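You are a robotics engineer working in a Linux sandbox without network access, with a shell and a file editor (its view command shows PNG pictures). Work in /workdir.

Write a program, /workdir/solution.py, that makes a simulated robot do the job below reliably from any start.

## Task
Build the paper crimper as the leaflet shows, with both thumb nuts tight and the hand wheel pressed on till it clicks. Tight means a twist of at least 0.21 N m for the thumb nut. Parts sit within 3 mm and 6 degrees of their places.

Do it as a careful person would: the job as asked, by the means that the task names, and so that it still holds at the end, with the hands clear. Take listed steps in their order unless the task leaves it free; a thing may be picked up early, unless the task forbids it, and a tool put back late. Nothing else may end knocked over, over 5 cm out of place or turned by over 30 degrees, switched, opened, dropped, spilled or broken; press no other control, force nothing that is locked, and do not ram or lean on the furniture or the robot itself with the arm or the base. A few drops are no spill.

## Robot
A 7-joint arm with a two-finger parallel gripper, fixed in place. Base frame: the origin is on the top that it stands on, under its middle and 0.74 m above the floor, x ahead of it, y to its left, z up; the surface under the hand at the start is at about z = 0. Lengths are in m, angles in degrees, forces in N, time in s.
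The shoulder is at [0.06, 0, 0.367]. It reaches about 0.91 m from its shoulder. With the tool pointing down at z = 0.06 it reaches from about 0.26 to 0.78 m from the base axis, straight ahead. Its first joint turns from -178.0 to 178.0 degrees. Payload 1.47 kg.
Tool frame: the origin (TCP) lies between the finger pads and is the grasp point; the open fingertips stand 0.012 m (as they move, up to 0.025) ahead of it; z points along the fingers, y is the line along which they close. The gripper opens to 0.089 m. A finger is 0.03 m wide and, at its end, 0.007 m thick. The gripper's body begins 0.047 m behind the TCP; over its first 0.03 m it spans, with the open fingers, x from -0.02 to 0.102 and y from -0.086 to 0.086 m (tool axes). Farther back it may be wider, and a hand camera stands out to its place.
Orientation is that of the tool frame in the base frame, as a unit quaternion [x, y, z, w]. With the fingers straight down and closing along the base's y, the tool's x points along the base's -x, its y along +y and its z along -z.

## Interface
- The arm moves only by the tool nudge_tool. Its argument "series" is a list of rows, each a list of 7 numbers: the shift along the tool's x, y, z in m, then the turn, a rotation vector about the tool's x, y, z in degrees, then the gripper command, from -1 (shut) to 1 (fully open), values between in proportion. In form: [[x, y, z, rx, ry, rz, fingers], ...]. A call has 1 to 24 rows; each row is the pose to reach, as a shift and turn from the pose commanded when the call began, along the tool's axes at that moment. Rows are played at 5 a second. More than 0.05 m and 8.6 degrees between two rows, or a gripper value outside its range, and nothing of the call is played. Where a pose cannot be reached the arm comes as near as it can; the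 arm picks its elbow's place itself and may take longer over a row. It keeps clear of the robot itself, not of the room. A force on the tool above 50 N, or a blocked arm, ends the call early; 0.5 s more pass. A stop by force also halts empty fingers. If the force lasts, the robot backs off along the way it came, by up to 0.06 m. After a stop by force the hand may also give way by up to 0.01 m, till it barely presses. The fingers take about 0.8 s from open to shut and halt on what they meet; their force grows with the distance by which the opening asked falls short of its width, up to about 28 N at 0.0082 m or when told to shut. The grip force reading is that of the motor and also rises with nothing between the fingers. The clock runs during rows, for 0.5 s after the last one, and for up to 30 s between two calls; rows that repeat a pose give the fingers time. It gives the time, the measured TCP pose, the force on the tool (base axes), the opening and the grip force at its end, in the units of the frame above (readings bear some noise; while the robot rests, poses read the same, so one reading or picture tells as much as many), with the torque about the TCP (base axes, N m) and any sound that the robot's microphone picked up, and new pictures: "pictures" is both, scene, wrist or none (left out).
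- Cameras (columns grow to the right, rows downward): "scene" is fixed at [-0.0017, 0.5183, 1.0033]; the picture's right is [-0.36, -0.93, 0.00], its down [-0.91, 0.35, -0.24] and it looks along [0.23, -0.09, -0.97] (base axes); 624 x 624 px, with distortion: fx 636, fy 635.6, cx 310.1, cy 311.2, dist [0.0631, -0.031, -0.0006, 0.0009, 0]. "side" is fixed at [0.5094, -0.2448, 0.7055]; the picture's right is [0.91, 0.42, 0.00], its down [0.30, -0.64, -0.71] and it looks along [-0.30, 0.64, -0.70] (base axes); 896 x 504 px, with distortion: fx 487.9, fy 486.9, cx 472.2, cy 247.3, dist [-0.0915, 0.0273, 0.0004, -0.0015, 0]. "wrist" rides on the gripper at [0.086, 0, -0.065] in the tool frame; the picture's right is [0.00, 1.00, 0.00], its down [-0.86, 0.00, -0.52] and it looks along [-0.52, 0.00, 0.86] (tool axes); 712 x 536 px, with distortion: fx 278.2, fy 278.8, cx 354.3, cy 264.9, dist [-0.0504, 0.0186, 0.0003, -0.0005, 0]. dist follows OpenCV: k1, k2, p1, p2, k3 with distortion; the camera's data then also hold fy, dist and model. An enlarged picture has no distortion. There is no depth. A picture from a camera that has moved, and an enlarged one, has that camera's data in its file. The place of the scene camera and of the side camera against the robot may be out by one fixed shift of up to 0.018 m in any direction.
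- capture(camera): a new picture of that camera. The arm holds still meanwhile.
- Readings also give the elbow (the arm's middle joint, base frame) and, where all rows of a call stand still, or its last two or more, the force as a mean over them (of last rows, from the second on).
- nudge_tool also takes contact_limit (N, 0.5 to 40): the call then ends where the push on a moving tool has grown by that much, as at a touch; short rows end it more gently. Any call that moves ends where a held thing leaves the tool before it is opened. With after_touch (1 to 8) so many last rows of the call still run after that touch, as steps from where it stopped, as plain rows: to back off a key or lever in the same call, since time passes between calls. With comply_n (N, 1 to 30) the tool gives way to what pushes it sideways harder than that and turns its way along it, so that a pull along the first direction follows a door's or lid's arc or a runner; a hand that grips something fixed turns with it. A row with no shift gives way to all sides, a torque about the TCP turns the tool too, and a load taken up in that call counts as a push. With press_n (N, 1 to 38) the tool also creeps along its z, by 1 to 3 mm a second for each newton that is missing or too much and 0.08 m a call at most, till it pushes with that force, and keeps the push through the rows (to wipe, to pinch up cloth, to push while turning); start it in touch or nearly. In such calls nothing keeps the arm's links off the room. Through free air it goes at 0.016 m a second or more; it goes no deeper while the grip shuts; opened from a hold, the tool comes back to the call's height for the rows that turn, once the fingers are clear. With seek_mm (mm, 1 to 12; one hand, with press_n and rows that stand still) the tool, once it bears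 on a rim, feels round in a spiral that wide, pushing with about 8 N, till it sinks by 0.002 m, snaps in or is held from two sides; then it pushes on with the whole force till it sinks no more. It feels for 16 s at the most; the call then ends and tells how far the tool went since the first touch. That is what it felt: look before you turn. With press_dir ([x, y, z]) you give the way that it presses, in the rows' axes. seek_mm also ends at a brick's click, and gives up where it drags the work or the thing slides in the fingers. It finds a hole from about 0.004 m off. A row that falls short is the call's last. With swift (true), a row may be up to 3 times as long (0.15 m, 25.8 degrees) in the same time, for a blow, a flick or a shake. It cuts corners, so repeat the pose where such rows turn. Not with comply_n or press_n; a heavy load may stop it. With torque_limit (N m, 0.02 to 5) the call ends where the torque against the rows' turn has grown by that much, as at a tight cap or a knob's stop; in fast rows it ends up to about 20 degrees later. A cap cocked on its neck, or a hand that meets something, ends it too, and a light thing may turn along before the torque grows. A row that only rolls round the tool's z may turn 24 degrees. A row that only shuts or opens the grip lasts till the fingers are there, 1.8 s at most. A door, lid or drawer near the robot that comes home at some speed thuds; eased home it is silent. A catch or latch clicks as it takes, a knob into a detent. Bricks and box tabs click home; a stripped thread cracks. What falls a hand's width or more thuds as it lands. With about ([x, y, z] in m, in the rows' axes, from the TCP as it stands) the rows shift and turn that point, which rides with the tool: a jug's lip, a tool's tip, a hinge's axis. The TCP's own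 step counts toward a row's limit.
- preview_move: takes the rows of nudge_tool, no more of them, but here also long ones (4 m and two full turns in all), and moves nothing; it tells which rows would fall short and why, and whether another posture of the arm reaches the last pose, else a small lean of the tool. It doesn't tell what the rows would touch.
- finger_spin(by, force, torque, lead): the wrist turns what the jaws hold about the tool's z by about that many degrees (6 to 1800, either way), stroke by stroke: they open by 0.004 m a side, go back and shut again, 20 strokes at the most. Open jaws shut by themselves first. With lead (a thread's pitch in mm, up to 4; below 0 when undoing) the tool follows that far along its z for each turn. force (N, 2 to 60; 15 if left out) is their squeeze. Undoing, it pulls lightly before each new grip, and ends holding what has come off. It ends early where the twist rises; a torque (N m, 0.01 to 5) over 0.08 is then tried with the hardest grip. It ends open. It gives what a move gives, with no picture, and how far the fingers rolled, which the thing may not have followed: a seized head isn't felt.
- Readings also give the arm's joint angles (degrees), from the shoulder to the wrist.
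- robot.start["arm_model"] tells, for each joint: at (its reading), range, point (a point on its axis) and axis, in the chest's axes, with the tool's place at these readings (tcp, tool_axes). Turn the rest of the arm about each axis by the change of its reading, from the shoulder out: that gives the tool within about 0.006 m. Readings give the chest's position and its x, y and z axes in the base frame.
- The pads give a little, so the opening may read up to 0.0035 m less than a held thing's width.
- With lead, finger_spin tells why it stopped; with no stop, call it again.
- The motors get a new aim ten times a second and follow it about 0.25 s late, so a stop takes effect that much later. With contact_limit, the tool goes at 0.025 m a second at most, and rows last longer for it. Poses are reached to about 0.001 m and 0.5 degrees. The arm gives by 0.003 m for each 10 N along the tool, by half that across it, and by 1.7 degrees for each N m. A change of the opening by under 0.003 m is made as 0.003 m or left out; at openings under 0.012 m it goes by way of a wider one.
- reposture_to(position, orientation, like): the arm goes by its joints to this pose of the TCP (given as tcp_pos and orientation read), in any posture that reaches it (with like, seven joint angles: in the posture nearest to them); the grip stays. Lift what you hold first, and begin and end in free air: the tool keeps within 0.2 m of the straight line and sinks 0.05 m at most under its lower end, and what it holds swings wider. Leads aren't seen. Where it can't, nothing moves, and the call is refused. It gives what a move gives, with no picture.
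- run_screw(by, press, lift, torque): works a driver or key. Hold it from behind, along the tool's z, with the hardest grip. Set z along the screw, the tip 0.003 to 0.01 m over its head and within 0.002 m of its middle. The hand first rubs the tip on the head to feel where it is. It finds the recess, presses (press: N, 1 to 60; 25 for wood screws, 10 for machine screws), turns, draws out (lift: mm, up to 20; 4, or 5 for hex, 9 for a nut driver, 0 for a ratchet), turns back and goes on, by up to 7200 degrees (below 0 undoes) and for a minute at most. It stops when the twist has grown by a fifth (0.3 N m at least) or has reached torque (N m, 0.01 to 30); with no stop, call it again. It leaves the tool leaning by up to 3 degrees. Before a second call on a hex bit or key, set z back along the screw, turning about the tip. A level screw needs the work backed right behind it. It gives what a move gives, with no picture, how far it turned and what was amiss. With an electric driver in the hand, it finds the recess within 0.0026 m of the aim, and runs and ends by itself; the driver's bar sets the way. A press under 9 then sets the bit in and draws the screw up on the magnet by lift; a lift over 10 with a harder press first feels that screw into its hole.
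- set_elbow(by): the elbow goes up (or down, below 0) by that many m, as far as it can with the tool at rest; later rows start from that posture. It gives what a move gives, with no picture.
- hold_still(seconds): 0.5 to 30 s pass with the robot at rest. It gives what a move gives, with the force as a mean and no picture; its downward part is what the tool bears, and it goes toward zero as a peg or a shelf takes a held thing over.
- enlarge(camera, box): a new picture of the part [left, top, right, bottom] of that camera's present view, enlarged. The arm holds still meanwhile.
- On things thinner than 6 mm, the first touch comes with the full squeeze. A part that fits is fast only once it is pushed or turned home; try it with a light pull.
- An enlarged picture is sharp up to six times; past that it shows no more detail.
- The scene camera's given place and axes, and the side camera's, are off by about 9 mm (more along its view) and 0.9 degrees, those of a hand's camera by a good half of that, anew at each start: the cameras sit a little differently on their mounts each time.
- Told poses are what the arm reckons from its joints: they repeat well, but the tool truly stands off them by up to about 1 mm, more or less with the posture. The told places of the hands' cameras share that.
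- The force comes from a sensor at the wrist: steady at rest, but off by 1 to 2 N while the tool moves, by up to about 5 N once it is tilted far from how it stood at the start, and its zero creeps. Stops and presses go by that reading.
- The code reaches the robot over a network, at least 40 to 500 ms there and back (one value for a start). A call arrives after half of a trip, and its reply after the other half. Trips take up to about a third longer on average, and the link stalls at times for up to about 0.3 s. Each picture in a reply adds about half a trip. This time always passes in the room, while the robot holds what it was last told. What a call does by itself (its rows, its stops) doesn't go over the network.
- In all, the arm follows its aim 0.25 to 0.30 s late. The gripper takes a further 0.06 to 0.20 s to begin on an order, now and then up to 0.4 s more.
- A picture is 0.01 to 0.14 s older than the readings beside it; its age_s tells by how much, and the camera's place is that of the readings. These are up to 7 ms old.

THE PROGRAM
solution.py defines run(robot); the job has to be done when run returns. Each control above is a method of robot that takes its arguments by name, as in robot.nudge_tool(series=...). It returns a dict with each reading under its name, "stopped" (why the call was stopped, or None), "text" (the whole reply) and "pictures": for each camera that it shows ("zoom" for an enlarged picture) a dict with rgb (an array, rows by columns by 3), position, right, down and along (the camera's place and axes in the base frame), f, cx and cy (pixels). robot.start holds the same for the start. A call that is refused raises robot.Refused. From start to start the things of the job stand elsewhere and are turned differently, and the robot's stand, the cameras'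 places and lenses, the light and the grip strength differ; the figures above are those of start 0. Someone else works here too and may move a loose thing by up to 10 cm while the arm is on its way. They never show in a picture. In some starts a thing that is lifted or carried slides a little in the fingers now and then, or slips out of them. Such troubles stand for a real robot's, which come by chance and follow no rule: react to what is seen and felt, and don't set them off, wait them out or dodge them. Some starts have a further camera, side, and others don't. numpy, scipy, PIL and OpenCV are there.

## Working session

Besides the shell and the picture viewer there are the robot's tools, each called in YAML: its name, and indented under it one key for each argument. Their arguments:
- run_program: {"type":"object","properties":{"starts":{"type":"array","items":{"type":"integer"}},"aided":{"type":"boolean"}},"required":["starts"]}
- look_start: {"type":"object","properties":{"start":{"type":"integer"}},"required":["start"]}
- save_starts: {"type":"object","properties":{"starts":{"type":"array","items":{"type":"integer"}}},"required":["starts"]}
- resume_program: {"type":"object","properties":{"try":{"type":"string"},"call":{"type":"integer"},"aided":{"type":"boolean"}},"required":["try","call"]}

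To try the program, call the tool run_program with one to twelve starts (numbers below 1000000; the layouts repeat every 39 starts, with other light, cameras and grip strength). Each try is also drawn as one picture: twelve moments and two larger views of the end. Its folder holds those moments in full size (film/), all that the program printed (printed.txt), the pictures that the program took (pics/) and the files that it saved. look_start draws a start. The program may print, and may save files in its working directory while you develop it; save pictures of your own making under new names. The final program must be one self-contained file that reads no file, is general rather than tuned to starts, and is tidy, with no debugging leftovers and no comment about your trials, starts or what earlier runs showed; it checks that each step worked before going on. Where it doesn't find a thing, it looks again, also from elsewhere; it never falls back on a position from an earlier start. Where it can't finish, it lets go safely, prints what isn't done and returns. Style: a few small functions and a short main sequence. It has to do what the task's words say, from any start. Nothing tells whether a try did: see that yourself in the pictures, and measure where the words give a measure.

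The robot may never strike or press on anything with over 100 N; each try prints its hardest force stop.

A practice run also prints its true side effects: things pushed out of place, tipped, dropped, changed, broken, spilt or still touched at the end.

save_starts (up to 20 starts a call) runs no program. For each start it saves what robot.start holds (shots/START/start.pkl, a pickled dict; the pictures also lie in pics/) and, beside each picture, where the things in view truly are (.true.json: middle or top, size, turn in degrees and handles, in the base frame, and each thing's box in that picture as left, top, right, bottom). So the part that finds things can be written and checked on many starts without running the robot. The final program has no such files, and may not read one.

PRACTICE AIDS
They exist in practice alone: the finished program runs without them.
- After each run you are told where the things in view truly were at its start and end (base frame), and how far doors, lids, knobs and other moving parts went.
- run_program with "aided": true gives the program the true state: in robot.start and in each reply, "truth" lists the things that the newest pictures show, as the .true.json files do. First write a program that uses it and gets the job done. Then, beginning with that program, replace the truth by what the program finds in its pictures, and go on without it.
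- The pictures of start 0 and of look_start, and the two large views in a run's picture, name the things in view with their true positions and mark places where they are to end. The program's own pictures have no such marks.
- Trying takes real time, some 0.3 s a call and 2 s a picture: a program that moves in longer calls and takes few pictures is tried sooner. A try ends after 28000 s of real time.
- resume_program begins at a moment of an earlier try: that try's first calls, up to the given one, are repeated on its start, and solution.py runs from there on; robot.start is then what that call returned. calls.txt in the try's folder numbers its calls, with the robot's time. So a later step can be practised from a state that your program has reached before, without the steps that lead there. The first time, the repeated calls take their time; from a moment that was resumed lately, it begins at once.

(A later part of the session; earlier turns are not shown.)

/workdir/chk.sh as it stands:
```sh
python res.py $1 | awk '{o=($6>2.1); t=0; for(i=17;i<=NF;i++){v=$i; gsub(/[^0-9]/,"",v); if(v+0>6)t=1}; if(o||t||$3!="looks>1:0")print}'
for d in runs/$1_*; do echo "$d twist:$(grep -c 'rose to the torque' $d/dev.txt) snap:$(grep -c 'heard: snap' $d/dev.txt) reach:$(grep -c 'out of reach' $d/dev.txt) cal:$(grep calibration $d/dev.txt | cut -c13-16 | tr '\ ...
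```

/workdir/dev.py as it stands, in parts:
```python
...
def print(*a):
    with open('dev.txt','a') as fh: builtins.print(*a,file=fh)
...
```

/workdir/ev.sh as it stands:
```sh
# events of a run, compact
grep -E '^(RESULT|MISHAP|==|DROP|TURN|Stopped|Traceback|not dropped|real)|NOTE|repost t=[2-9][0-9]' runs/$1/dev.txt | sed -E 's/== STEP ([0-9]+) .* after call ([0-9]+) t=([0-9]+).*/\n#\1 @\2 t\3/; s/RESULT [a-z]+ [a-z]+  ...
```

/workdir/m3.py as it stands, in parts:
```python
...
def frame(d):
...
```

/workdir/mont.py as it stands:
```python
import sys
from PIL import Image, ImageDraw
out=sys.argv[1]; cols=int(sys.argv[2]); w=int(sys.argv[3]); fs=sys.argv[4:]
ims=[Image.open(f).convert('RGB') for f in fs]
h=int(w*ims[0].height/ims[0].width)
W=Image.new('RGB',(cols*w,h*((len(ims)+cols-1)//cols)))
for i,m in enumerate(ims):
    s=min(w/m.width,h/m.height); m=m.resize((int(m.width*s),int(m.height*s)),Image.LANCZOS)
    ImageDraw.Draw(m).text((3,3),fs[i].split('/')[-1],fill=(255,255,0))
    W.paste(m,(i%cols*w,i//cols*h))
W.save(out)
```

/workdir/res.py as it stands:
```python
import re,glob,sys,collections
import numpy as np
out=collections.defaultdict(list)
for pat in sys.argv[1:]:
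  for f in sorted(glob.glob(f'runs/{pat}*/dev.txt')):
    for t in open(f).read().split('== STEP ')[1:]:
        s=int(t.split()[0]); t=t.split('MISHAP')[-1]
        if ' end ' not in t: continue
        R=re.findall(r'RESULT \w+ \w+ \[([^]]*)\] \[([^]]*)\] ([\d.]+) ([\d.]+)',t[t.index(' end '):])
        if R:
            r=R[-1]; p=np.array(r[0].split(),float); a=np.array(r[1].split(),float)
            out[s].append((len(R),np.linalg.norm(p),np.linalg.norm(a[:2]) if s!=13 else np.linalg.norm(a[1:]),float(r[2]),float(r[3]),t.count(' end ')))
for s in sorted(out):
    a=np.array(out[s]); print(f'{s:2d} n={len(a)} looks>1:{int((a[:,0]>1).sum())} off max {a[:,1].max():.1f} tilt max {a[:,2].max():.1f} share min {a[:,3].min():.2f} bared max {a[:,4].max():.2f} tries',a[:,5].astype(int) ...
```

run_program:
  starts: [390,391,392,393,394,395,396,397,398,399]

```text
start 390: the program ran to its end; ended at 1279 s after 499 calls; force stops 0; side effects: none; picture: runs/026_start390/film.png
truly, at the start (base frame, m): crimper frame middle [0.242, 0.335, 0.065], turned -94.0 degrees; brass saddle middle [0.2, 0.63, 0.012], turned -90.0 degrees; brass saddle middle [0.27, 0.51, 0.012], turned -90.0 degrees; white spacer middle [0.27, 0.69, 0.022], turned -90.0 degrees; white spacer middle [0.27, 0.57, 0.022], turned -90.0 degrees; black keeper middle [0.2, 0.51, 0.013], turned -90.0 degrees; black keeper middle [0.2, 0.69, 0.013], turned -90.0 degrees; drive roller middle [0.201, 0.084, 0.022], turned 180.0 degrees; top roller middle [0.274, 0.095, 0.022], turned 180.0 degrees; feed table middle [0.359, 0.568, 0.022], turned 54.0 degrees; feed table middle [0.112, 0.712, 0.017], turned 45.0 degrees; crimper bridge middle [0.36, 0.117, 0.018], turned -90.0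 degrees; thumb nut middle [0.27, 0.63, 0.012], turned 180.0 degrees; thumb nut middle [0.2, 0.57, 0.012], turned 180.0 degrees; hand wheel middle [0.358, -0.014, 0.029], turned 180.0 degrees
truly, at the end (base frame, m): crimper frame middle [0.242, 0.335, 0.065], turned -94.0 degrees; brass saddle middle [0.247, 0.415, 0.044], turned 87.0 degrees; brass saddle middle [0.237, 0.255, 0.044], turned -93.0 degrees; white spacer middle [0.237, 0.254, 0.07], turned -93.0 degrees; white spacer middle [0.247, 0.415, 0.07], turned 86.0 degrees; black keeper middle [0.247, 0.414, 0.098], turned 87.0 degrees; black keeper middle [0.237, 0.255, 0.098], turned -93.0 degrees; drive roller middle [0.241, 0.324, 0.052], turned 177.0 degrees; top roller middle [0.242, 0.335, 0.088], turned 177.0 degrees; feed table middle [0.287, 0.332, 0.074], turned 86.0 degrees; feed table middle [0.197, 0.338, 0.074], turned -93.0 degrees; crimper bridge middle [0.243, 0.334, 0.122], turned -94.0 degrees; thumb nut middle [0.267, 0.413, 0.123], turned -95.0 degrees; thumb nut middle [0.217, 0.256, 0.123], turned 82.0 degrees; hand wheel middle [0.236, 0.226, 0.052], turned 177.0 degrees

start 391: the program ran to its end; ended at 1792 s after 736 calls; force stops 0; side effects: none; picture: runs/026_start391/film.png
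truly, at the start (base frame, m): crimper frame middle [0.234, 0.351, 0.065], turned -93.0 degrees; brass saddle middle [0.2, 0.63, 0.012], turned -90.0 degrees; brass saddle middle [0.27, 0.51, 0.012], turned -90.0 degrees; white spacer middle [0.27, 0.69, 0.022], turned -90.0 degrees; white spacer middle [0.27, 0.57, 0.022], turned -90.0 degrees; black keeper middle [0.2, 0.51, 0.013], turned -90.0 degrees; black keeper middle [0.2, 0.69, 0.013], turned -90.0 degrees; drive roller middle [0.192, 0.085, 0.022], turned -179.0 degrees; top roller middle [0.265, 0.097, 0.022], turned -179.0 degrees; feed table middle [0.363, 0.683, 0.022], turned -56.0 degrees; feed table middle [0.368, 0.319, 0.01], turned 78.0 degrees; crimper bridge middle [0.35, 0.121, 0.018], turned -89.0 degrees; thumb nut middle [0.27, 0.63, 0.012], turned 180.0 degrees; thumb nut middle [0.2, 0.57, 0.012], turned 180.0 degrees; hand wheel middle [0.351, -0.009, 0.029], turned -179.0 degrees; bearing tray middle [0.28, 0.6, 0.006], turned -90.0 degrees
truly, at the end (base frame, m): crimper frame middle [0.234, 0.351, 0.065], turned -93.0 degrees; brass saddle middle [0.239, 0.431, 0.044], turned 87.0 degrees; brass saddle middle [0.23, 0.271, 0.044], turned -93.0 degrees; white spacer middle [0.239, 0.431, 0.07], turned 87.0 degrees; white spacer middle [0.23, 0.271, 0.07], turned -93.0 degrees; black keeper middle [0.239, 0.431, 0.098], turned 87.0 degrees; black keeper middle [0.23, 0.27, 0.098], turned -93.0 degrees; drive roller middle [0.234, 0.339, 0.052], turned 177.0 degrees; top roller middle [0.235, 0.351, 0.088], turned 177.0 degrees; feed table middle [0.19, 0.354, 0.074], turned 86.0 degrees; feed table middle [0.279, 0.348, 0.074], turned 87.0 degrees; crimper bridge middle [0.234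, 0.352, 0.122], turned -93.0 degrees; thumb nut middle [0.259, 0.429, 0.123], turned -96.0 degrees; thumb nut middle [0.21, 0.272, 0.123], turned 83.0 degrees; hand wheel middle [0.229, 0.241, 0.052], turned 177.0 degrees

start 392: the program ran to its end; ended at 1333 s after 468 calls; force stops 0; side effects: none; picture: runs/026_start392/film.png
truly, at the start (base frame, m): crimper frame middle [0.245, 0.334, 0.065], turned -94.0 degrees; brass saddle middle [0.2, 0.628, 0.012], turned -90.0 degrees; brass saddle middle [0.269, 0.507, 0.012], turned -90.0 degrees; white spacer middle [0.27, 0.687, 0.022], turned -90.0 degrees; white spacer middle [0.269, 0.567, 0.022], turned -90.0 degrees; black keeper middle [0.199, 0.508, 0.013], turned -90.0 degrees; black keeper middle [0.2, 0.688, 0.013], turned -90.0 degrees; drive roller middle [0.201, 0.084, 0.022], turned 180.0 degrees; top roller middle [0.274, 0.095, 0.022], turned 180.0 degrees; feed table middle [0.184, 0.766, 0.017], turned 104.0 degrees; feed table middle [0.348, 0.504, 0.022], turned -108.0 degrees; crimper bridge middle [0.36, 0.117, 0.018], turned -90.0 degrees; thumb nut middle [0.27, 0.627, 0.012], turned 180.0 degrees; thumb nut middle [0.199, 0.568, 0.012], turned 180.0 degrees; hand wheel middle [0.358, -0.014, 0.029], turned 180.0 degrees; crimper leaflet middle [0.556, 0.351, 0.133], turned -92.0 degrees
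truly, at the end (base frame, m): crimper frame middle [0.245, 0.334, 0.065], turned -93.0 degrees; brass saddle middle [0.24, 0.255, 0.044], turned -94.0 degrees; brass saddle middle [0.25, 0.415, 0.044], turned 86.0 degrees; white spacer middle [0.25, 0.415, 0.07], turned 87.0 degrees; white spacer middle [0.24, 0.255, 0.07], turned -94.0 degrees; black keeper middle [0.25, 0.415, 0.098], turned 86.0 degrees; black keeper middle [0.24, 0.255, 0.098], turned -93.0 degrees; drive roller middle [0.245, 0.324, 0.052], turned 176.0 degrees; top roller middle [0.245, 0.334, 0.088], turned 176.0 degrees; feed table middle [0.201, 0.338, 0.074], turned -93.0 degrees; feed table middle [0.29, 0.332, 0.074], turned 86.0 degrees; crimper bridge middle [0.245, 0.335, 0.122], turned -94.0 degrees; thumb nut middle [0.27, 0.413, 0.123], turned -95.0 degrees; thumb nut middle [0.22, 0.256, 0.123], turned 58.0 degrees; hand wheel middle [0.238, 0.226, 0.052], turned 176.0 degrees

start 393: the program ran to its end; ended at 1212 s after 484 calls; force stops 0; side effects: none; picture: runs/026_start393/film.png
truly, at the start (base frame, m): crimper frame middle [0.241, 0.29, 0.065], turned -87.0 degrees; brass saddle middle [0.2, 0.58, 0.012], turned -90.0 degrees; brass saddle middle [0.27, 0.46, 0.012], turned -90.0 degrees; white spacer middle [0.27, 0.64, 0.022], turned -90.0 degrees; white spacer middle [0.27, 0.52, 0.022], turned -90.0 degrees; black keeper middle [0.2, 0.46, 0.013], turned -90.0 degrees; black keeper middle [0.2, 0.64, 0.013], turned -90.0 degrees; drive roller middle [0.196, 0.026, 0.022], turned 179.0 degrees; top roller middle [0.269, 0.036, 0.022], turned 179.0 degrees; feed table middle [0.374, 0.485, 0.022], turned 122.0 degrees; feed table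 middle [0.453, 0.606, 0.016], turned -55.0 degrees; crimper bridge middle [0.355, 0.057, 0.018], turned -91.0 degrees; thumb nut middle [0.27, 0.58, 0.012], turned 180.0 degrees; thumb nut middle [0.2, 0.52, 0.012], turned 180.0 degrees; hand wheel middle [0.352, -0.074, 0.029], turned 179.0 degrees; crimper leaflet middle [0.538, 0.313, 0.133], turned -91.0 degrees
truly, at the end (base frame, m): crimper frame middle [0.241, 0.29, 0.065], turned -86.0 degrees; brass saddle middle [0.236, 0.37, 0.044], turned 94.0 degrees; brass saddle middle [0.246, 0.21, 0.044], turned -87.0 degrees; white spacer middle [0.246, 0.21, 0.07], turned -86.0 degrees; white spacer middle [0.236, 0.37, 0.07], turned 94.0 degrees; black keeper middle [0.236, 0.37, 0.098], turned 94.0 degrees; black keeper middle [0.246, 0.21, 0.098], turned -86.0 degrees; drive roller middle [0.242, 0.278, 0.052], turned -176.0 degrees; top roller middle [0.241, 0.289, 0.088], turned -177.0 degrees; feed table middle [0.286, 0.292, 0.074], turned 94.0 degrees; feed table middle [0.196, 0.287, 0.074], turned -86.0 degrees; crimper bridge middle [0.241, 0.29, 0.122], turned -86.0 degrees; thumb nut middle [0.226, 0.209, 0.123], turned 96.0 degrees; thumb nut middle [0.256, 0.371, 0.123], turned -88.0 degrees; hand wheel middle [0.248, 0.181, 0.052], turned -176.0 degrees; bearing tray middle [0.28, 0.55, 0.006], turned -90.0 degrees

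start 394: the program ran to its end; ended at 1207 s after 467 calls; force stops 0; side effects: none; picture: runs/026_start394/film.png
truly, at the start (base frame, m): crimper frame middle [0.249, 0.335, 0.065], turned -91.0 degrees; brass saddle middle [0.2, 0.63, 0.012], turned -90.0 degrees; brass saddle middle [0.27, 0.51, 0.012], turned -90.0 degrees; white spacer middle [0.27, 0.69, 0.022], turned -90.0 degrees; white spacer middle [0.27, 0.57, 0.022], turned -90.0 degrees; black keeper middle [0.2, 0.51, 0.013], turned -90.0 degrees; black keeper middle [0.2, 0.69, 0.013], turned -90.0 degrees; drive roller middle [0.195, 0.081, 0.022], turned -179.0 degrees; top roller middle [0.268, 0.094, 0.022], turned -179.0 degrees; feed table middle [0.374, 0.47, 0.022], turned 99.0 degrees; feed table middle [0.102, 0.607, 0.016], turned -35.0 degrees; crimper bridge middle [0.353, 0.118, 0.018], turned -89.0 degrees; thumb nut middle [0.27, 0.63, 0.012], turned 180.0 degrees; thumb nut middle [0.2, 0.57, 0.012], turned 180.0 degrees; hand wheel middle [0.354, -0.013, 0.029], turned -179.0 degrees; bearing tray middle [0.28, 0.6, 0.006], turned -90.0 degrees
truly, at the end (base frame, m): crimper frame middle [0.249, 0.335, 0.065], turned -91.0 degrees; brass saddle middle [0.251, 0.415, 0.044], turned 89.0 degrees; brass saddle middle [0.247, 0.254, 0.044], turned -91.0 degrees; white spacer middle [0.248, 0.255, 0.07], turned -91.0 degrees; white spacer middle [0.251, 0.415, 0.07], turned 89.0 degrees; black keeper middle [0.251, 0.415, 0.098], turned 89.0 degrees; black keeper middle [0.248, 0.254, 0.098], turned -91.0 degrees; drive roller middle [0.249, 0.324, 0.052], turned 179.0 degrees; top roller middle [0.25, 0.335, 0.088], turned 179.0 degrees; feed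 table middle [0.204, 0.336, 0.074], turned -92.0 degrees; feed table middle [0.294, 0.334, 0.074], turned -92.0 degrees; crimper bridge middle [0.249, 0.336, 0.122], turned -91.0 degrees; thumb nut middle [0.271, 0.414, 0.123], turned -92.0 degrees; thumb nut middle [0.227, 0.255, 0.123], turned 61.0 degrees; hand wheel middle [0.247, 0.226, 0.052], turned 179.0 degrees

start 395: the program ran to its end; ended at 2093 s after 796 calls; force stops 0; side effects: none; picture: runs/026_start395/film.png
truly, at the start (base frame, m): crimper frame middle [0.229, 0.249, 0.065], turned -94.0 degrees; brass saddle middle [0.2, 0.53, 0.012], turned -90.0 degrees; brass saddle middle [0.27, 0.41, 0.012], turned -90.0 degrees; white spacer middle [0.27, 0.59, 0.022], turned -90.0 degrees; white spacer middle [0.27, 0.47, 0.022], turned -90.0 degrees; black keeper middle [0.2, 0.41, 0.013], turned -90.0 degrees; black keeper middle [0.2, 0.59, 0.013], turned -90.0 degrees; drive roller middle [0.205, -0.011, 0.022], turned 179.0 degrees; top roller middle [0.278, -0.001, 0.022], turned 179.0 degrees; feed table middle [0.159, 0.662, 0.017], turned -16.0 degrees; feed table middle [0.398, 0.577, 0.022], turned 71.0 degrees; crimper bridge middle [0.365, 0.019, 0.018], turned -91.0 degrees; thumb nut middle [0.27, 0.53, 0.012], turned 180.0 degrees; thumb nut middle [0.2, 0.47, 0.012], turned 180.0 degrees; hand wheel middle [0.36, -0.112, 0.029], turned 179.0 degrees; bearing tray middle [0.28, 0.5, 0.006], turned -90.0 degrees
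truly, at the end (base frame, m): crimper frame middle [0.228, 0.249, 0.065], turned -94.0 degrees; brass saddle middle [0.234, 0.329, 0.044], turned 86.0 degrees; brass saddle middle [0.222, 0.169, 0.044], turned -94.0 degrees; white spacer middle [0.234, 0.329, 0.07], turned 86.0 degrees; white spacer middle [0.222, 0.169, 0.07], turned -94.0 degrees; black keeper middle [0.222, 0.169, 0.098], turned -94.0 degrees; black keeper middle [0.234, 0.329, 0.098], turned 86.0 degrees; drive roller middle [0.228, 0.239, 0.052], turned 176.0 degrees; top roller middle [0.228, 0.25, 0.088], turned 176.0 degrees; feed table middle [0.184, 0.252, 0.074], turned 86.0 degrees; feed table middle [0.273, 0.246, 0.074], turned 86.0 degrees; crimper bridge middle [0.227, 0.248, 0.122], turned -94.0 degrees; thumb nut middle [0.254, 0.327, 0.123], turned -132.0 degrees; thumb nut middle [0.202, 0.171, 0.123], turned 87.0 degrees; hand wheel middle [0.22, 0.142, 0.052], turned 176.0 degrees; bearing tray middle [0.28, 0.5, 0.006], turned -90.0 degrees

start 396: the program ran to its end; ended at 1270 s after 498 calls; force stops 0; side effects: none; picture: runs/026_start396/film.png
truly, at the start (base frame, m): crimper frame middle [0.248, 0.237, 0.065], turned -91.0 degrees; brass saddle middle [0.21, 0.535, 0.012], turned -90.0 degrees; brass saddle middle [0.281, 0.415, 0.012], turned -90.0 degrees; white spacer middle [0.28, 0.595, 0.022], turned -90.0 degrees; white spacer middle [0.28, 0.475, 0.022], turned -90.0 degrees; black keeper middle [0.211, 0.415, 0.013], turned -90.0 degrees; black keeper middle [0.21, 0.595, 0.013], turned -90.0 degrees; drive roller middle [0.202, -0.02, 0.022], turned -180.0 degrees; top roller middle [0.275, -0.008, 0.022], turned -180.0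 degrees; feed table middle [0.435, 0.608, 0.019], turned 174.0 degrees; feed table middle [0.36, 0.44, 0.022], turned -90.0 degrees; crimper bridge middle [0.361, 0.014, 0.018], turned -90.0 degrees; thumb nut middle [0.28, 0.535, 0.012], turned -180.0 degrees; thumb nut middle [0.21, 0.475, 0.012], turned -180.0 degrees; hand wheel middle [0.36, -0.117, 0.029], turned -180.0 degrees; bearing tray middle [0.29, 0.505, 0.006], turned -90.0 degrees
truly, at the end (base frame, m): crimper frame middle [0.248, 0.237, 0.065], turned -91.0 degrees; brass saddle middle [0.25, 0.318, 0.044], turned 89.0 degrees; brass saddle middle [0.247, 0.157, 0.044], turned 89.0 degrees; white spacer middle [0.25, 0.318, 0.07], turned 89.0 degrees; white spacer middle [0.247, 0.157, 0.07], turned -91.0 degrees; black keeper middle [0.249, 0.317, 0.098], turned 89.0 degrees; black keeper middle [0.246, 0.157, 0.098], turned -91.0 degrees; drive roller middle [0.249, 0.227, 0.052], turned 179.0 degrees; top roller middle [0.248, 0.237, 0.088], turned -1.0 degrees; feed table middle [0.203, 0.237, 0.074], turned 89.0 degrees; feed table middle [0.293, 0.237, 0.074], turned 89.0 degrees; crimper bridge middle [0.249, 0.237, 0.122], turned -91.0 degrees; thumb nut middle [0.227, 0.157, 0.123], turned 86.0 degrees; thumb nut middle [0.269, 0.317, 0.123], turned -92.0 degrees; hand wheel middle [0.247, 0.129, 0.052], turned 179.0 degrees; bearing tray middle [0.29, 0.505, 0.006], turned -90.0 degrees

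start 397: the program ran to its end; ended at 1192 s after 452 calls; force stops 0; side effects: none; picture: runs/026_start397/film.png
truly, at the start (base frame, m): crimper frame middle [0.249, 0.33, 0.065], turned -90.0 degrees; brass saddle middle [0.194, 0.624, 0.012], turned -89.0 degrees; brass saddle middle [0.267, 0.506, 0.012], turned -89.0 degrees; white spacer middle [0.263, 0.686, 0.022], turned -89.0 degrees; white spacer middle [0.266, 0.566, 0.022], turned -89.0 degrees; black keeper middle [0.197, 0.504, 0.013], turned -89.0 degrees; black keeper middle [0.193, 0.684, 0.013], turned -89.0 degrees; drive roller middle [0.201, 0.084, 0.022], turned 180.0 degrees; top roller middle [0.274, 0.095, 0.022], turned 180.0 degrees; feed table middle [0.442, 0.682, 0.016], turned 57.0 degrees; feed table middle [0.367, 0.527, 0.022], turned 94.0 degrees; crimper bridge middle [0.36, 0.117, 0.018], turned -90.0 degrees; thumb nut middle [0.264, 0.626, 0.012], turned -179.0 degrees; thumb nut middle [0.196, 0.564, 0.012], turned -179.0 degrees; hand wheel middle [0.358, -0.014, 0.029], turned -180.0 degrees; crimper leaflet middle [0.559, 0.349, 0.133], turned -86.0 degrees
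truly, at the end (base frame, m): crimper frame middle [0.249, 0.33, 0.065], turned -90.0 degrees; brass saddle middle [0.249, 0.251, 0.044], turned -90.0 degrees; brass saddle middle [0.249, 0.411, 0.044], turned 90.0 degrees; white spacer middle [0.249, 0.411, 0.07], turned 90.0 degrees; white spacer middle [0.25, 0.25, 0.07], turned -90.0 degrees; black keeper middle [0.25, 0.25, 0.098], turned -90.0 degrees; black keeper middle [0.249, 0.41, 0.098], turned 90.0 degrees; drive roller middle [0.249, 0.32, 0.052], turned -180.0 degrees; top roller middle [0.25, 0.329, 0.088], turned -180.0 degrees; feed table middle [0.205, 0.33, 0.074], turned -90.0 degrees; feed table middle [0.294, 0.331, 0.074], turned 90.0 degrees; crimper bridge middle [0.25, 0.329, 0.122], turned -90.0 degrees; thumb nut middle [0.269, 0.41, 0.123], turned -92.0 degrees; thumb nut middle [0.229, 0.25, 0.123], turned 85.0 degrees; hand wheel middle [0.25, 0.223, 0.052], turned -180.0 degrees

start 398: the program ran to its end; ended at 1782 s after 748 calls; force stops 0; side effects: none; picture: runs/026_start398/film.png
truly, at the start (base frame, m): crimper frame middle [0.398, 0.079, 0.065], turned -129.0 degrees; brass saddle middle [0.587, 0.304, 0.012], turned -135.0 degrees; brass saddle middle [0.552, 0.17, 0.012], turned -135.0 degrees; white spacer middle [0.679, 0.297, 0.022], turned -135.0 degrees; white spacer middle [0.594, 0.212, 0.022], turned -135.0 degrees; black keeper middle [0.502, 0.219, 0.013], turned -135.0 degrees; black keeper middle [0.629, 0.346, 0.013], turned -135.0 degrees; drive roller middle [0.196, -0.081, 0.022], turned 134.0 degrees; top roller middle [0.254, -0.126, 0.022], turned 134.0 degrees; feed table middle [0.572, 0.392, 0.017], turned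 59.0 degrees; feed table middle [0.625, 0.119, 0.022], turned -106.0 degrees; crimper bridge middle [0.33, -0.173, 0.018], turned -136.0 degrees; thumb nut middle [0.636, 0.255, 0.012], turned 135.0 degrees; thumb nut middle [0.544, 0.262, 0.012], turned 135.0 degrees; hand wheel middle [0.234, -0.262, 0.029], turned 134.0 degrees
truly, at the end (base frame, m): crimper frame middle [0.398, 0.08, 0.065], turned -129.0 degrees; brass saddle middle [0.348, 0.017, 0.044], turned 51.0 degrees; brass saddle middle [0.448, 0.143, 0.044], turned 51.0 degrees; white spacer middle [0.448, 0.142, 0.07], turned 51.0 degrees; white spacer middle [0.348, 0.017, 0.07], turned -129.0 degrees; black keeper middle [0.348, 0.017, 0.098], turned -129.0 degrees; black keeper middle [0.448, 0.143, 0.098], turned 51.0 degrees; drive roller middle [0.391, 0.072, 0.052], turned 141.0 degrees; top roller middle [0.398, 0.079, 0.088], turned 142.0 degrees; feed table middle [0.363, 0.108, 0.074], turned -129.0 degrees; feed table middle [0.434, 0.052, 0.074], turned -129.0 degrees; crimper bridge middle [0.399, 0.079, 0.122], turned -129.0 degrees; thumb nut middle [0.332, 0.03, 0.123], turned 47.0 degrees; thumb nut middle [0.464, 0.13, 0.123], turned 56.0 degrees; hand wheel middle [0.33, -0.005, 0.052], turned 141.0 degrees

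start 399: the program ran to its end; ended at 1184 s after 479 calls; force stops 0; side effects: none; picture: runs/026_start399/film.png
truly, at the start (base frame, m): crimper frame middle [0.239, 0.348, 0.065], turned -96.0 degrees; brass saddle middle [0.198, 0.631, 0.012], turned -90.0 degrees; brass saddle middle [0.268, 0.511, 0.012], turned -90.0 degrees; white spacer middle [0.268, 0.691, 0.022], turned -90.0 degrees; white spacer middle [0.268, 0.571, 0.022], turned -90.0 degrees; black keeper middle [0.198, 0.511, 0.013], turned -90.0 degrees; black keeper middle [0.198, 0.691, 0.013], turned -90.0 degrees; drive roller middle [0.194, 0.085, 0.022], turned 179.0 degrees; top roller middle [0.267, 0.095, 0.022], turned 179.0 degrees; feed table middle [0.391, 0.406, 0.01], turned 78.0 degrees; feed table middle [0.348, 0.536, 0.022], turned -90.0 degrees; crimper bridge middle [0.354, 0.116, 0.018], turned -91.0 degrees; thumb nut middle [0.268, 0.631, 0.012], turned -180.0 degrees; thumb nut middle [0.198, 0.571, 0.012], turned -180.0 degrees; hand wheel middle [0.35, -0.015, 0.029], turned 179.0 degrees; roller tray middle [0.278, 0.087, 0.01], turned -91.0 degrees
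truly, at the end (base frame, m): crimper frame middle [0.239, 0.348, 0.065], turned -96.0 degrees; brass saddle middle [0.247, 0.428, 0.044], turned 84.0 degrees; brass saddle middle [0.231, 0.269, 0.044], turned -96.0 degrees; white spacer middle [0.247, 0.428, 0.07], turned 84.0 degrees; white spacer middle [0.231, 0.269, 0.07], turned -96.0 degrees; black keeper middle [0.247, 0.428, 0.098], turned 84.0 degrees; black keeper middle [0.231, 0.269, 0.098], turned -96.0 degrees; drive roller middle [0.238, 0.337, 0.052], turned 174.0 degrees; top roller middle [0.239, 0.349, 0.088], turned 174.0 degrees; feed table middle [0.284, 0.344, 0.074], turned 84.0 degrees; feed table middle [0.194, 0.353, 0.074], turned 84.0 degrees; crimper bridge middle [0.24, 0.349, 0.122], turned -96.0 degrees; thumb nut middle [0.211, 0.271, 0.123], turned 80.0 degrees; thumb nut middle [0.267, 0.426, 0.123], turned -119.0 degrees; hand wheel middle [0.228, 0.24, 0.052], turned 174.0 degrees
```

```bash
cd /workdir; sh chk.sh 026
```

```text
13 n=10 looks>1:0 off max 2.2 tilt max 0.4 share min 0.88 bared max 0.12 tries [1 1 1 1 1 1 1 1 1 1]
runs/026_start390 twist:2 snap:1 reach:0 cal:2.20 
#11 @379 t743|M:is not where it was seen|R[-0.19 0.74 0.71]0.96,0.16
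runs/026_start391 twist:2 snap:1 reach:0 cal:2.34 
#1 @74 t131| [88] NOTE heard: thud|M:slipped out of the fingers|R[-3.99 4.18 -1.6 ]0.44,0.97|TURN brass saddle [0.18 0.66 0.02] [-0.01 -0.01 -1. ]|TURN brass saddle [0.05 0.39 0.02] [ 0.01 0.01 -1. ]|TURN brass saddle [0.04 0.4 0.02] [-0.01 -1. 0. ]|R[-0.06 -0.1 -0.04]1.0,0
#4 @294 t649|M:is not where it was seen|M:would not go in|R[ 2.43 0.67 -1.15]0.53,0.64|R[-0.18 0.02 0.98]0.95,0.27
runs/026_start392 twist:2 snap:1 reach:0 cal:3.85 
runs/026_start393 twist:2 snap:1 reach:0 cal:3.37 
runs/026_start394 twist:2 snap:1 reach:0 cal:2.43 
runs/026_start395 twist:4 snap:1 reach:0 cal:1.67 
#10 @360 t729|M:would not go in|R[2.33 1.08 9.73]0.48,0.97|M:is not where it was seen|R[2.53 1.18 9.41]0.49,0.96|MISHAP the fingers met something|R[2.28 1.38 9.27]0.45,0.96|MISHAP the fingers met something|R[2.38 1.28 9.04]0.49,0.98|TURN crimper bridge [0.28 0.25 0.02] [-0.02 0.01 -1. ]|MISHAP the arm was stopped on its way|R[ 6. -2.97 9.52]0.46,0.94|MISHAP the fingers met something|R[2.59 1.26 9.
runs/026_start396 twist:2 snap:1 reach:0 cal:1.66 
runs/026_start397 twist:4 snap:1 reach:0 cal:1.64 
runs/026_start398 twist:2 snap:1 reach:0 cal:1.91 
|#0 @46 t71|M:is not where it was seen|MISHAP the fingers met something|R[ 0.21 -0.3 -0.72]0.96,0
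#12 @439 t1024|M:is nowhere to be seen|TURN thumb nut [0.54 0.26 0.02] [-0.99 0.14 -0. ]|TURN thumb nut [0.34 0.28 0.01] [ 0.99 -0.13 0. ]|TURN thumb nut [0.26 0.24 0.01] [ 0.99 -0.13 -0. ]|R[ 0.24 -0.25 0.93]0.94,0.20
runs/026_start399 twist:2 snap:1 reach:0 cal:1.66 
#4 @160 t295|M:is not where it was seen|R[0.27 0.04 0.39]1.0,0.43
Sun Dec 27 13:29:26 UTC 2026
```

```bash
cd /workdir; cat > st.sh <<'E'
# compact log of one step: run step [lines] [skip]
sed -n "/== STEP $2 /,/== STEP $(($2+1)) /p" runs/$1/dev.txt | grep -v 'repost\|STOP stopped in row' | awk '{k=$1 $3; if(k!=p||$2!="f"){if(p!="")print l}; p=k; l=$0}END{print l}' | sed -E 's/ +/ /g; s/by \[[^]]*\] //' | cut -c1-120 | tail -n +${4:-1} | head -${3:-60}
E
sh st.sh 026_start395 10 100
```

```text
== STEP 10 crimper bridge after call 360 t=729.0
 [365] f bridge 0.96 at [364.2 19.9 2. ] 88.7
 [368] f bridge 0.92 at [365. 19.6 3.2] -91.4
 [371] f bridge 0.76 at [364.9 18.6 3.3] -91.3
 [377] f frame 0.65 at [227.8 239.5 -0.9] -94.2
 [378] f bridge 0.82 at [228.4 249.1 186.1] -94.7
 [381] f bridge 0.85 at [228.1 238.9 140.4] -94.3
 [381] f frame 0.36 at [227.6 239.5 -0.9] -94.2
 [383] end [-0.95 0.52 21.35] [ 0.06 -0.03 0.05] [-0.1, 0.5, -2.8] 0.0139
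 [386] end [-0.31 -0.58 21.45] [-0.03 0.05 0.05] [-0.2, 0.0, -2.4] 0.0139
 [389] end [ 0.3 0.67 21.35] [-0.03 0.05 0.05] [0.0, 0.3, -2.3] 0.0139
 [392] end [-0.79 -0.82 21.15] [0.13 0.22 0.05] [0.0, 0.1, -3.0] 0.0139
 [395] f bridge 0.84 at [227.5 238.1 140.8] -94.2
 [395] f frame 0.39 at [227.5 239.6 -0.9] -94.1
 [397] end [-1.23 0.2 21.23] [ 0.1 -0. 0.09] [-0.2, 0.4, -2.9] 0.0139
 [400] end [ 0.95 0.55 21.13] [ 0.09 0.16 -0.4 ] [0.1, 0.0, -2.3] 0.0139
 [403] end [-0.34 1.67 21.13] [-0.07 -0.01 0.09] [-0.1, 0.4, -2.8] 0.0139
 [406] end [-0.09 -0.32 21.33] [ 0.1 -0. 0.09] [0.1, 0.1, -2.7] 0.0139
 [409] f bridge 0.81 at [227.9 239.3 140.4] -94.2
 [409] f frame 0.30 at [227.7 239.4 -0.9] -94.2
 [411] end [-0.02 1.57 21.39] [ 0.03 -0.21 -0. ] [-0.2, 0.3, -2.6] 0.0139
 [414] end [-1.17 0.89 21.39] [ 0.03 -0.21 0.07] [-0.2, 0.1, -2.9] 0.0139
 [417] end [-0.41 -0.6 21.39] [-0.05 -0.13 0.08] [-0.1, 0.1, -2.5] 0.0139
 [420] end [ 0.14 -0.62 21.09] [-0.14 -0.05 -0.09] [0.1, 0.4, -2.9] 0.0139
 [423] f bridge 0.87 at [227.2 238.7 140.4] -94.3
 [423] f frame 0.52 at [227.4 239.6 -0.9] -94.0
 [425] end [-1.71 0.81 21.56] [ 0.07 -0.37 -0.17] [0.0, 0.3, -2.6] 0.0139
 [428] end [ 0.72 -0.26 21.76] [-0.02 -0.13 -0.09] [-0.1, 0.2, -2.7] 0.0139
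 [431] end [ 0.32 -0.18 21.66] [-0.02 -0.13 -0.09] [-0.3, 0.0, -2.9] 0.0139
 [434] end [-0.63 -0.95 21.46] [-0.02 -0.13 -0.09] [-0.2, -0.1, -3.0] 0.0139
 [437] f bridge 0.86 at [227.2 239.4 140.5] -94.2
 [437] f frame 0.57 at [227.4 239.7 -0.9] -94.0
MISHAP it would not go in
 [452] f frame 0.66 at [229.1 250.4 -0.9] -94.3
 [455] f frame 0.85 at [229. 250. -0.9] -94.3
 [455] f bridge 0.44 at [232.1 244.1 129. ] -93.5
RESULT crimper bridge [2.33 1.08 9.73] [ 6.94 -1.63 -0.18] 0.48 0.9774718397997497
 [459] f bridge 0.71 at [294.3 243.4 25.7] 91.7
 [466] f bridge 0.97 at [274.4 246.1 -0.2] 86.6
 [470] f bridge 0.44 at [276.9 248.6 -1. ] -96.1
MISHAP it is not where it was seen
 [477] f frame 0.78 at [229. 250.5 -0.9] -94.3
 [480] f frame 0.85 at [228.8 249.8 -1. ] -94.3
 [480] f bridge 0.44 at [232.1 243. 128.4] -92.9
RESULT crimper bridge [2.53 1.18 9.41] [ 6.72 -1.75 -0.13] 0.49 0.9635220125786164
 [484] f bridge 0.76 at [276.9 245.5 5.9] -95.0
 [491] f bridge 0.80 at [274.9 244.9 8.5] 85.8
 [495] f bridge 0.76 at [273.9 244.6 8.4] 85.7
MISHAP the fingers met something
 [505] f frame 0.77 at [229.2 250.3 -1. ] -94.3
 [508] f frame 0.87 at [229. 250. -1.] -94.3
 [508] f bridge 0.37 at [232.3 243.7 129.8] -93.5
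RESULT crimper bridge [2.28 1.38 9.27] [ 6.71 -1.96 -0.18] 0.45 0.9624530663329162
 [512] f bridge 0.77 at [276.9 245.8 5.6] -95.0
 [519] f bridge 0.77 at [277.4 255.2 21.5] 88.5
 [523] f bridge 0.88 at [281.2 235.2 -11.3] -93.8
MISHAP the fingers met something
 [533] f frame 0.76 at [229. 250.3 -1. ] -94.3
 [536] f frame 0.84 at [229.1 249.9 -1. ] -94.3
 [536] f bridge 0.39 at [232. 243.7 129.5] -93.2
RESULT crimper bridge [2.38 1.28 9.04] [ 6.49 -1.74 -0.1 ] 0.49 0.9824561403508771
 [540] f bridge 0.76 at [278.4 245.1 8.9] 85.7
 [547] f bridge 0.80 at [284.9 236.5 -9.6] -90.1
TURN crimper bridge [0.28 0.25 0.02] [-0.02 0.01 -1. ]
MISHAP the arm was stopped on its way
 [560] f frame 0.80 at [229.2 250.4 -1.1] -94.2
 [563] f frame 0.83 at [229.7 250.1 -1.1] -94.2
 [563] f bridge 0.42 at [225.5 246.1 129.6] -91.0
RESULT crimper bridge [ 6. -2.97 9.52] [-5.61 -4.44 1.01] 0.46 0.9463548830811555
 [567] f bridge 0.80 at [282.5 245.7 2.6] -95.0
 [574] f bridge 0.70 at [288.4 255.9 20.9] -87.7
 [578] f bridge 0.87 at [273.4 244.2 -1.2] 85.7
MISHAP the fingers met something
 [588] f frame 0.77 at [229.1 250.5 -1.1] -94.3
 [591] f frame 0.84 at [229.1 250. -1.1] -94.3
 [591] f bridge 0.39 at [230.1 243.8 129.2] -94.5
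RESULT crimper bridge [2.59 1.26 9.14] [ 6.94 -1.48 -0.38] 0.47 0.9560853199498118
 [595] f bridge 0.77 at [281.9 246.5 1.6] -96.2
 [602] f bridge 0.69 at [291.9 239.5 38.6] 89.5
TURN crimper bridge [0.28 0.24 0.02] [-0.06 0.02 -1. ]
 [609] f bridge 0.71 at [276.5 247.3 24.9] 85.7
MISHAP the fingers met something
 [619] f frame 0.78 at [228.9 250.3 -1.2] -94.2
 [622] f frame 0.86 at [229. 249.7 -1.2] -94.3
 [622] f bridge 0.38 at [232.1 243.2 129.1] -93.0
RESULT crimper bridge [2.37 1.11 9.72] [ 7. -1.8 -0.25] 0.45 0.9545454545454546
 [626] f bridge 0.76 at [281.5 245.4 0.9] -97.6
 [633] f bridge 0.73 at [275.6 244.7 8.8] -94.3
TURN crimper bridge [0.28 0.25 0.02] [-0.15 -0.18 -0.97]
 [640] f bridge 0.51 at [273.7 245.8 22.4] 84.0
MISHAP it is not where it was seen
 [647] f frame 0.77 at [229.1 250.6 -1.2] -94.2
 [650] f frame 0.82 at [229.5 250.2 -1.2] -94.2
 [650] f bridge 0.43 at [224.7 246.2 130.9] -91.0
RESULT crimper bridge [ 5.01 -3.96 0.38] [-2.97 -1.66 0.99] 0.51 0.9675599435825106
 [654] f bridge 0.76 at [281.5 246.4 0.5] -96.6
 [655] f bridge 0.80 at [365.5 19.9 2.5] 88.8
 [658] f bridge 0.93 at [365.3 19.7 3. ] -91.3
 [661] f bridge 0.92 at [365.3 19.6 3.2] -91.3
 [667] f frame 0.00 at [226.5 240.4 -0.8] -94.6
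```

```bash
cd /workdir; d=runs/026_start395; python mont.py pics/m1.png 3 520 $d/fit377frame.jpg $d/fit381frame.jpg $d/fit667frame.jpg; sh st.sh 026_start395 10 30 101; grep -h ' f frame' runs/02[346]_*/dev.txt | awk '{print $4}' | sort -n | awk '{a[NR]=$1}END{print NR,a[int(NR*.01)],a[int(NR*.05)],a[int(NR*.25)],a[int(NR*.5)]}'
```

```text
 [670] f frame 0.76 at [229.6 250.6 -1.2] -94.4
 [671] f bridge 0.88 at [349.9 240.5 185.6] -94.0
 [674] f bridge 0.86 at [228.5 250.4 139.8] -94.7
 [674] f frame 0.91 at [228.7 250.4 -1.2] -94.2
 [676] end [-0.28 0.54 20.26] [0.37 0.18 0.2 ] [-0.4, 0.4, -3.3] 0.0139
 [679] end [-0.28 -0.61 21.27] [-0.35 -0.25 0.04] [-0.3, 0.3, -3.0] 0.0139
 [682] end [-0.15 0.8 20.16] [0.28 0.26 0.04] [-0.2, 0.2, -3.3] 0.0139
 [685] end [-0.34 -1.11 21.47] [-0.35 -0.09 0.04] [0.0, 0.1, -2.8] 0.0139
 [688] f bridge 0.89 at [227.9 249.6 139.5] -94.6
 [688] f frame 0.91 at [228.5 250.4 -1.2] -94.1
 [690] end [-0.37 0.16 20.59] [ 0.18 -0.14 0.17] [-0.4, -0.1, -3.5] 0.0139
 [694] end [ 0.66 -0.32 1.4 ] [-0.06 -0.23 -0.15] [-0.7, 1.2, 1.1] 0.0139
 [698] f frame 0.65 at [228.6 248.6 -1.2] -94.2
 [698] f bridge 0.90 at [228. 249.5 107.2] -94.3
RESULT crimper bridge [-1.21 -0.66 0.39] [-0.37 -0.23 -0.08] 0.9 0.10224438902743142
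== STEP 11 thumb nut after call 698 t=1577.7
1605 0.00 0.32 0.77 0.82
```

View /workdir/pics/m1.png

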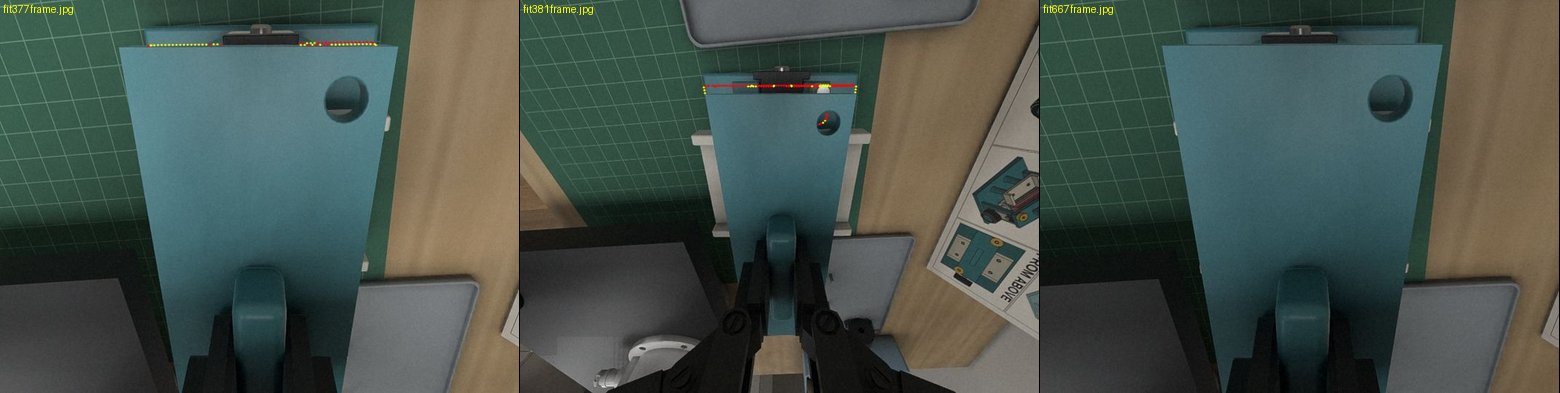

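```bash
cd /workdir; cat > t_cnt.py <<'E'
import sys,re,glob,collections
import numpy as np, cv2
out=collections.defaultdict(list)
for f in sorted(glob.glob('runs/02[46]_*/dev.txt'))[::2]:
    d=f[:-8]
    for t in open(f).read().split('== STEP ')[1:]:
        s=int(t.split()[0])
        if 'MISHAP' in t: continue
        L=re.findall(r'\[(\d+)\] f frame ([\d.]+) by \[([^]]*)\]',t); seen={}
        for n,sh,by in L: seen[int(n)]=(float(sh),np.array(by.split(),float))
        for i,(n,(sh,by)) in enumerate(seen.items()):
            im=cv2.imread(f'{d}/fit{n:03d}frame.jpg').astype(int)
            m=(im[...,2]>190)&(im[...,0]<90)&((im[...,1]>200)|(im[...,1]<70))
            out[s,'first' if i==0 else 'last' if i==len(seen)-1 else 'mid'].append((m.sum()/5.0,sh,np.linalg.norm(by[:2])))
for k in sorted(out):
    a=np.array(out[k]); print(k,len(a),'dots~',np.percentile(a[:,0],[0,50]).round(),'share',np.percentile(a[:,1],[0,50]).round(2),'shift',np.percentile(a[:,2],[50,100]).round(1))
E
timeout 300 python t_cnt.py | grep -v last
```

```text
(0, 'first') 6 dots~ [316. 325.] share [0.83 0.86] shift [0.5 0.6]
(0, 'mid') 8 dots~ [13. 20.] share [0.74 0.76] shift [0.3 0.6]
(1, 'first') 10 dots~ [285. 312.] share [0.79 0.82] shift [0.5 1.2]
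(1, 'mid') 10 dots~ [16. 32.] share [0.73 0.8 ] shift [0.2 0.6]
(2, 'first') 10 dots~ [114. 134.] share [0.72 0.76] shift [0.4 0.9]
(2, 'mid') 10 dots~ [174. 191.] share [0.75 0.78] shift [0.2 0.6]
(3, 'first') 10 dots~ [287. 313.] share [0.83 0.87] shift [0.5 0.7]
(3, 'mid') 11 dots~ [39. 75.] share [0.86 0.94] shift [0.3 0.7]
(4, 'first') 10 dots~ [260. 288.] share [0.83 0.84] shift [0.6 1.3]
(4, 'mid') 10 dots~ [32. 79.] share [0.88 0.96] shift [0.3 0.5]
(5, 'first') 10 dots~ [114. 136.] share [0.69 0.76] shift [0.4 0.8]
(5, 'mid') 10 dots~ [162. 181.] share [0.74 0.78] shift [0.3 0.5]
(6, 'first') 10 dots~ [253. 289.] share [0.81 0.87] shift [0.5 0.8]
(6, 'mid') 10 dots~ [13. 25.] share [0.82 0.86] shift [0.3 0.7]
(7, 'first') 10 dots~ [240. 263.] share [0.81 0.82] shift [0.7 1.4]
(7, 'mid') 11 dots~ [12. 23.] share [0.84 0.9 ] shift [0.2 0.4]
(8, 'first') 10 dots~ [155. 182.] share [0.82 0.88] shift [0.5 0.8]
(8, 'mid') 10 dots~ [ 3. 20.] share [0.71 0.82] shift [0.2 0.5]
(9, 'first') 10 dots~ [163. 202.] share [0.75 0.84] shift [0.4 0.9]
(9, 'mid') 10 dots~ [2. 8.] share [0.66 0.86] shift [0.3 0.6]
(10, 'first') 10 dots~ [0. 0.] share [0. 0.] shift [0.  2.8]
(10, 'mid') 18 dots~ [ 4. 15.] share [0.   0.76] shift [0.5 2.8]
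(11, 'first') 9 dots~ [40. 87.] share [0.73 0.81] shift [0.7 2. ]
(11, 'mid') 9 dots~ [17. 24.] share [0.75 0.92] shift [0.4 0.6]
(12, 'first') 9 dots~ [47. 54.] share [0.78 0.89] shift [0.8 1.8]
(12, 'mid') 9 dots~ [15. 23.] share [0.55 0.85] shift [0.5 0.8]
(13, 'first') 10 dots~ [40. 48.] share [0.69 0.76] shift [0.9 1.6]
(13, 'mid') 10 dots~ [ 6. 16.] share [0.63 0.76] shift [0.5 1.3]
```

```bash
cd /workdir; sh st.sh 026_start391 4 60 | cut -c1-100; echo; sh st.sh 026_start397 11 60 | grep -A1 'spin' | cut -c1-110;  sh st.sh 026_start397 12 60 | grep -A1 'spin' | cut -c1-110; sh st.sh 026_start395 11 60 | grep  'spin' | cut -c1-110;  sh st.sh 026_start395 12 60 | grep  'spin' | cut -c1-110
```

```text
== STEP 4 white spacer after call 294 t=649.8
 [299] f spacer 0.90 at [270.5 690.4 4.3] 89.7
 [302] f spacer 0.96 at [270.4 689.7 4.9] -90.1
 [305] f spacer 0.12 at [271.3 691.7 4.8] -91.0
 [307] f spacer 0.00 at [270.4 690.1 4.9] -90.0
MISHAP it is not where it was seen
 [318] f spacer 0.86 at [230.3 645.4 6.1] 88.4
 [325] f spacer 0.93 at [230. 645.6 41.1] 88.4
 [329] f spacer 0.94 at [229.9 645.7 5.1] -91.5
 [332] f spacer 0.91 at [230.3 645.8 5.8] -91.4
 [338] f frame 0.80 at [234.7 350.2 0.2] -93.4
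 [339] f spacer 0.57 at [239. 430.1 170.5] 86.5
 [342] f spacer 0.58 at [238.7 430.7 118.2] 86.9
 [342] f frame 0.89 at [234.8 350.4 0.2] -93.5
 [344] end [-0.11 2.11 57.28] [ 0.45 -0.09 -0.11] [-1.4, 1.5, -1.2] 0.0187
 [347] end [-0.59 1.98 58.28] [ 0.44 0.14 -0.13] [0.2, 0.4, 0.2] 0.0187
 [350] end [ 0.22 1.82 57.67] [ 0.56 0.04 -0.01] [-1.4, 0.4, -1.8] 0.0187
 [353] end [ 0.42 1.85 57.7 ] [ 0.33 0.03 -0.01] [0.0, -0.6, -0.9] 0.0187
 [356] f spacer 0.61 at [236. 430.2 113.1] 86.5
 [356] f frame 0.81 at [234.8 350.4 0.3] -93.7
 [358] end [ 1.51 -0.04 65.89] [-0.2 0.05 0.45] [-0.2, -0.9, 1.6] 0.0187
 [361] end [-0.4 -0.26 66.2 ] [-0.33 0.01 -0.01] [0.6, -0.9, 1.0] 0.0187
 [364] end [ 0.43 -0.84 66.55] [ 0.15 -0.21 -0.11] [0.6, -0.9, 0.4] 0.0187
 [367] end [ 0.51 0.07 66.35] [0.14 0.05 0.33] [1.0, 0.5, -0.2] 0.0187
 [370] f spacer 0.52 at [237.4 429.7 112.2] 86.3
 [370] f frame 0.80 at [234.8 350.6 0.3] -93.6
 [372] end [ 0.01 0.14 66.62] [-0.17 -0.2 -0.07] [0.9, -1.1, 1.3] 0.0187
 [375] end [ 0.67 -0.22 66.49] [0.05 0.16 0.02] [0.5, -1.1, 0.9] 0.0187
 [378] end [ 0.69 1.08 65.59] [0.05 0.16 0.02] [-0.1, -1.2, -0.1] 0.0187
 [381] end [-0.38 0.23 66.52] [-0.18 0.03 -0.09] [0.0, -0.8, 0.9] 0.0187
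 [384] f spacer 0.55 at [236.5 430.8 112.3] 86.4
 [384] f frame 0.84 at [234.9 350.6 0.3] -93.8
 [386] end [ 1.87 1.85 56.11] [ 0.32 -0.01 0.19] [-1.6, -0.6, 0.5] 0.0187
 [389] end [-1.08 1.84 56.29] [-0.05 0.17 -0.08] [-0.3, -0.9, 0.1] 0.0187
 [392] end [ 1.06 1.7 56.14] [0.2 0.09 0.05] [-2.5, -1.1, 0.3] 0.0187
 [395] end [ 0.26 1.73 56.26] [ 0.1 -0.14 0.09] [-2.2, 0.2, -0.4] 0.0187
 [398] f spacer 0.89 at [245.2 429. 117.5] 85.9
 [398] f frame 0.81 at [234.8 350.5 0.3] -93.7
MISHAP it would not go in
 [413] f frame 0.79 at [234.8 350.1 0.3] -93.4
 [416] f frame 0.74 at [234.5 350.4 0.3] -93.4
 [416] f spacer 0.45 at [239.6 432.4 110.9] 86.5
RESULT white spacer [ 2.43 0.67 -1.15] [ 0.08 -0.27 -0.04] 0.53 0.6433566433566433
 [420] f spacer 0.87 at [231.7 645.2 6.5] 88.5
 [427] f spacer 0.94 at [231.3 646.1 41.5] 88.8
 [431] f spacer 0.95 at [231. 646.1 4.9] -91.1
 [434] f spacer 0.92 at [231.1 646.1 5.2] -91.1
 [440] f frame 0.81 at [234.6 350.1 0.4] -93.4
 [441] f spacer 0.95 at [240.5 429.9 172.3] 86.7
 [444] f spacer 0.96 at [238.9 430.2 119.8] 86.6
 [444] f frame 0.92 at [234.8 350.3 0.4] -93.5
 [447] end [-0.06 0.01 0.76] [-0.05 0.54 -0.49] [2.6, -1.4, 4.1] 0.0187
 [451] f frame 0.87 at [234.8 350.4 0.5] -93.4
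 [451] f spacer 0.95 at [239.5 430.2 53.4] 86.2
RESULT white spacer [-0.18 0.02 0.98] [-0.07 0.07 -0.41] 0.95 0.2708333333333333
== STEP 5 top roller after call 451 t=953.9

 [382] finger_spin STOP the twist at the wrist rose to the torque asked for [0.1, -0.5, 0.3] [0.08, 0.02, -0.0
 [382] spin [ 0.21 -1.42 2.75] [-0.2 -1.1 16.09] [0.1, -0.5, 0.3] 0.0391
 [383] finger_spin STOP the twist at the wrist rose to the torque asked for [0.1, -0.7, -0.1] [0.11, 0.01, -0.
 [383] spin [ 0.14 -1.34 2.65] [-0.21 -0.98 14.69] [0.1, -0.7, -0.1] 0.0391
 [384] finger_spin STOP the twist at the wrist rose to the torque asked for [-0.1, -0.6, -0.2] [0.11, -0.01, -
 [384] spin [ 0.09 -1.05 2.45] [-0.21 -0.87 14.92] [-0.1, -0.6, -0.2] 0.0391
 [388] f frame 0.80 at [249.5 330.4 0.5] -89.7
 [414] finger_spin STOP the twist at the wrist rose to the torque asked for [0.3, -0.6, -0.1] [0.11, 0.03, -0.
 [414] spin [ 0.59 -1.18 1.28] [ -0.13 0.16 -159.43] [0.3, -0.6, -0.1] 0.0391
 [418] f frame 0.77 at [249.5 330. 0.4] -89.7
 [722] finger_spin STOP the arm was blocked (arm near the robot's body); the commanded pose is now the measure
 [724] finger_spin STOP the twist at the wrist rose to the torque asked for [-0.6, 0.6, -0.7] [-0.1, -0.06, 0.
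 [724] spin [ 0.26 -2.19 2.79] [ 0.45 -0.07 22.33] [-0.6, 0.6, -0.7] 0.0391
 [725] finger_spin STOP the twist at the wrist rose to the torque asked for [-0.3, 0.5, -0.8] [-0.09, -0.01, 0
 [725] spin [ 0.29 -2.27 2.59] [ 0.46 -0.3 21.64] [-0.3, 0.5, -0.8] 0.0391
 [726] finger_spin STOP the twist at the wrist rose to the torque asked for [-0.4, 0.5, -0.6] [-0.09, -0.04, 0
 [726] spin [ 0.3 -2.36 2.49] [ 0.46 -0.3 21.41] [-0.4, 0.5, -0.6] 0.0391
 [759] finger_spin STOP the twist at the wrist rose to the torque asked for [-0.4, 0.3, -0.6] [-0.05, -0.03, 0
 [759] spin [ 0.51 -1.55 0.76] [ -0. -0.14 165.84] [-0.4, 0.3, -0.6] 0.0391
```

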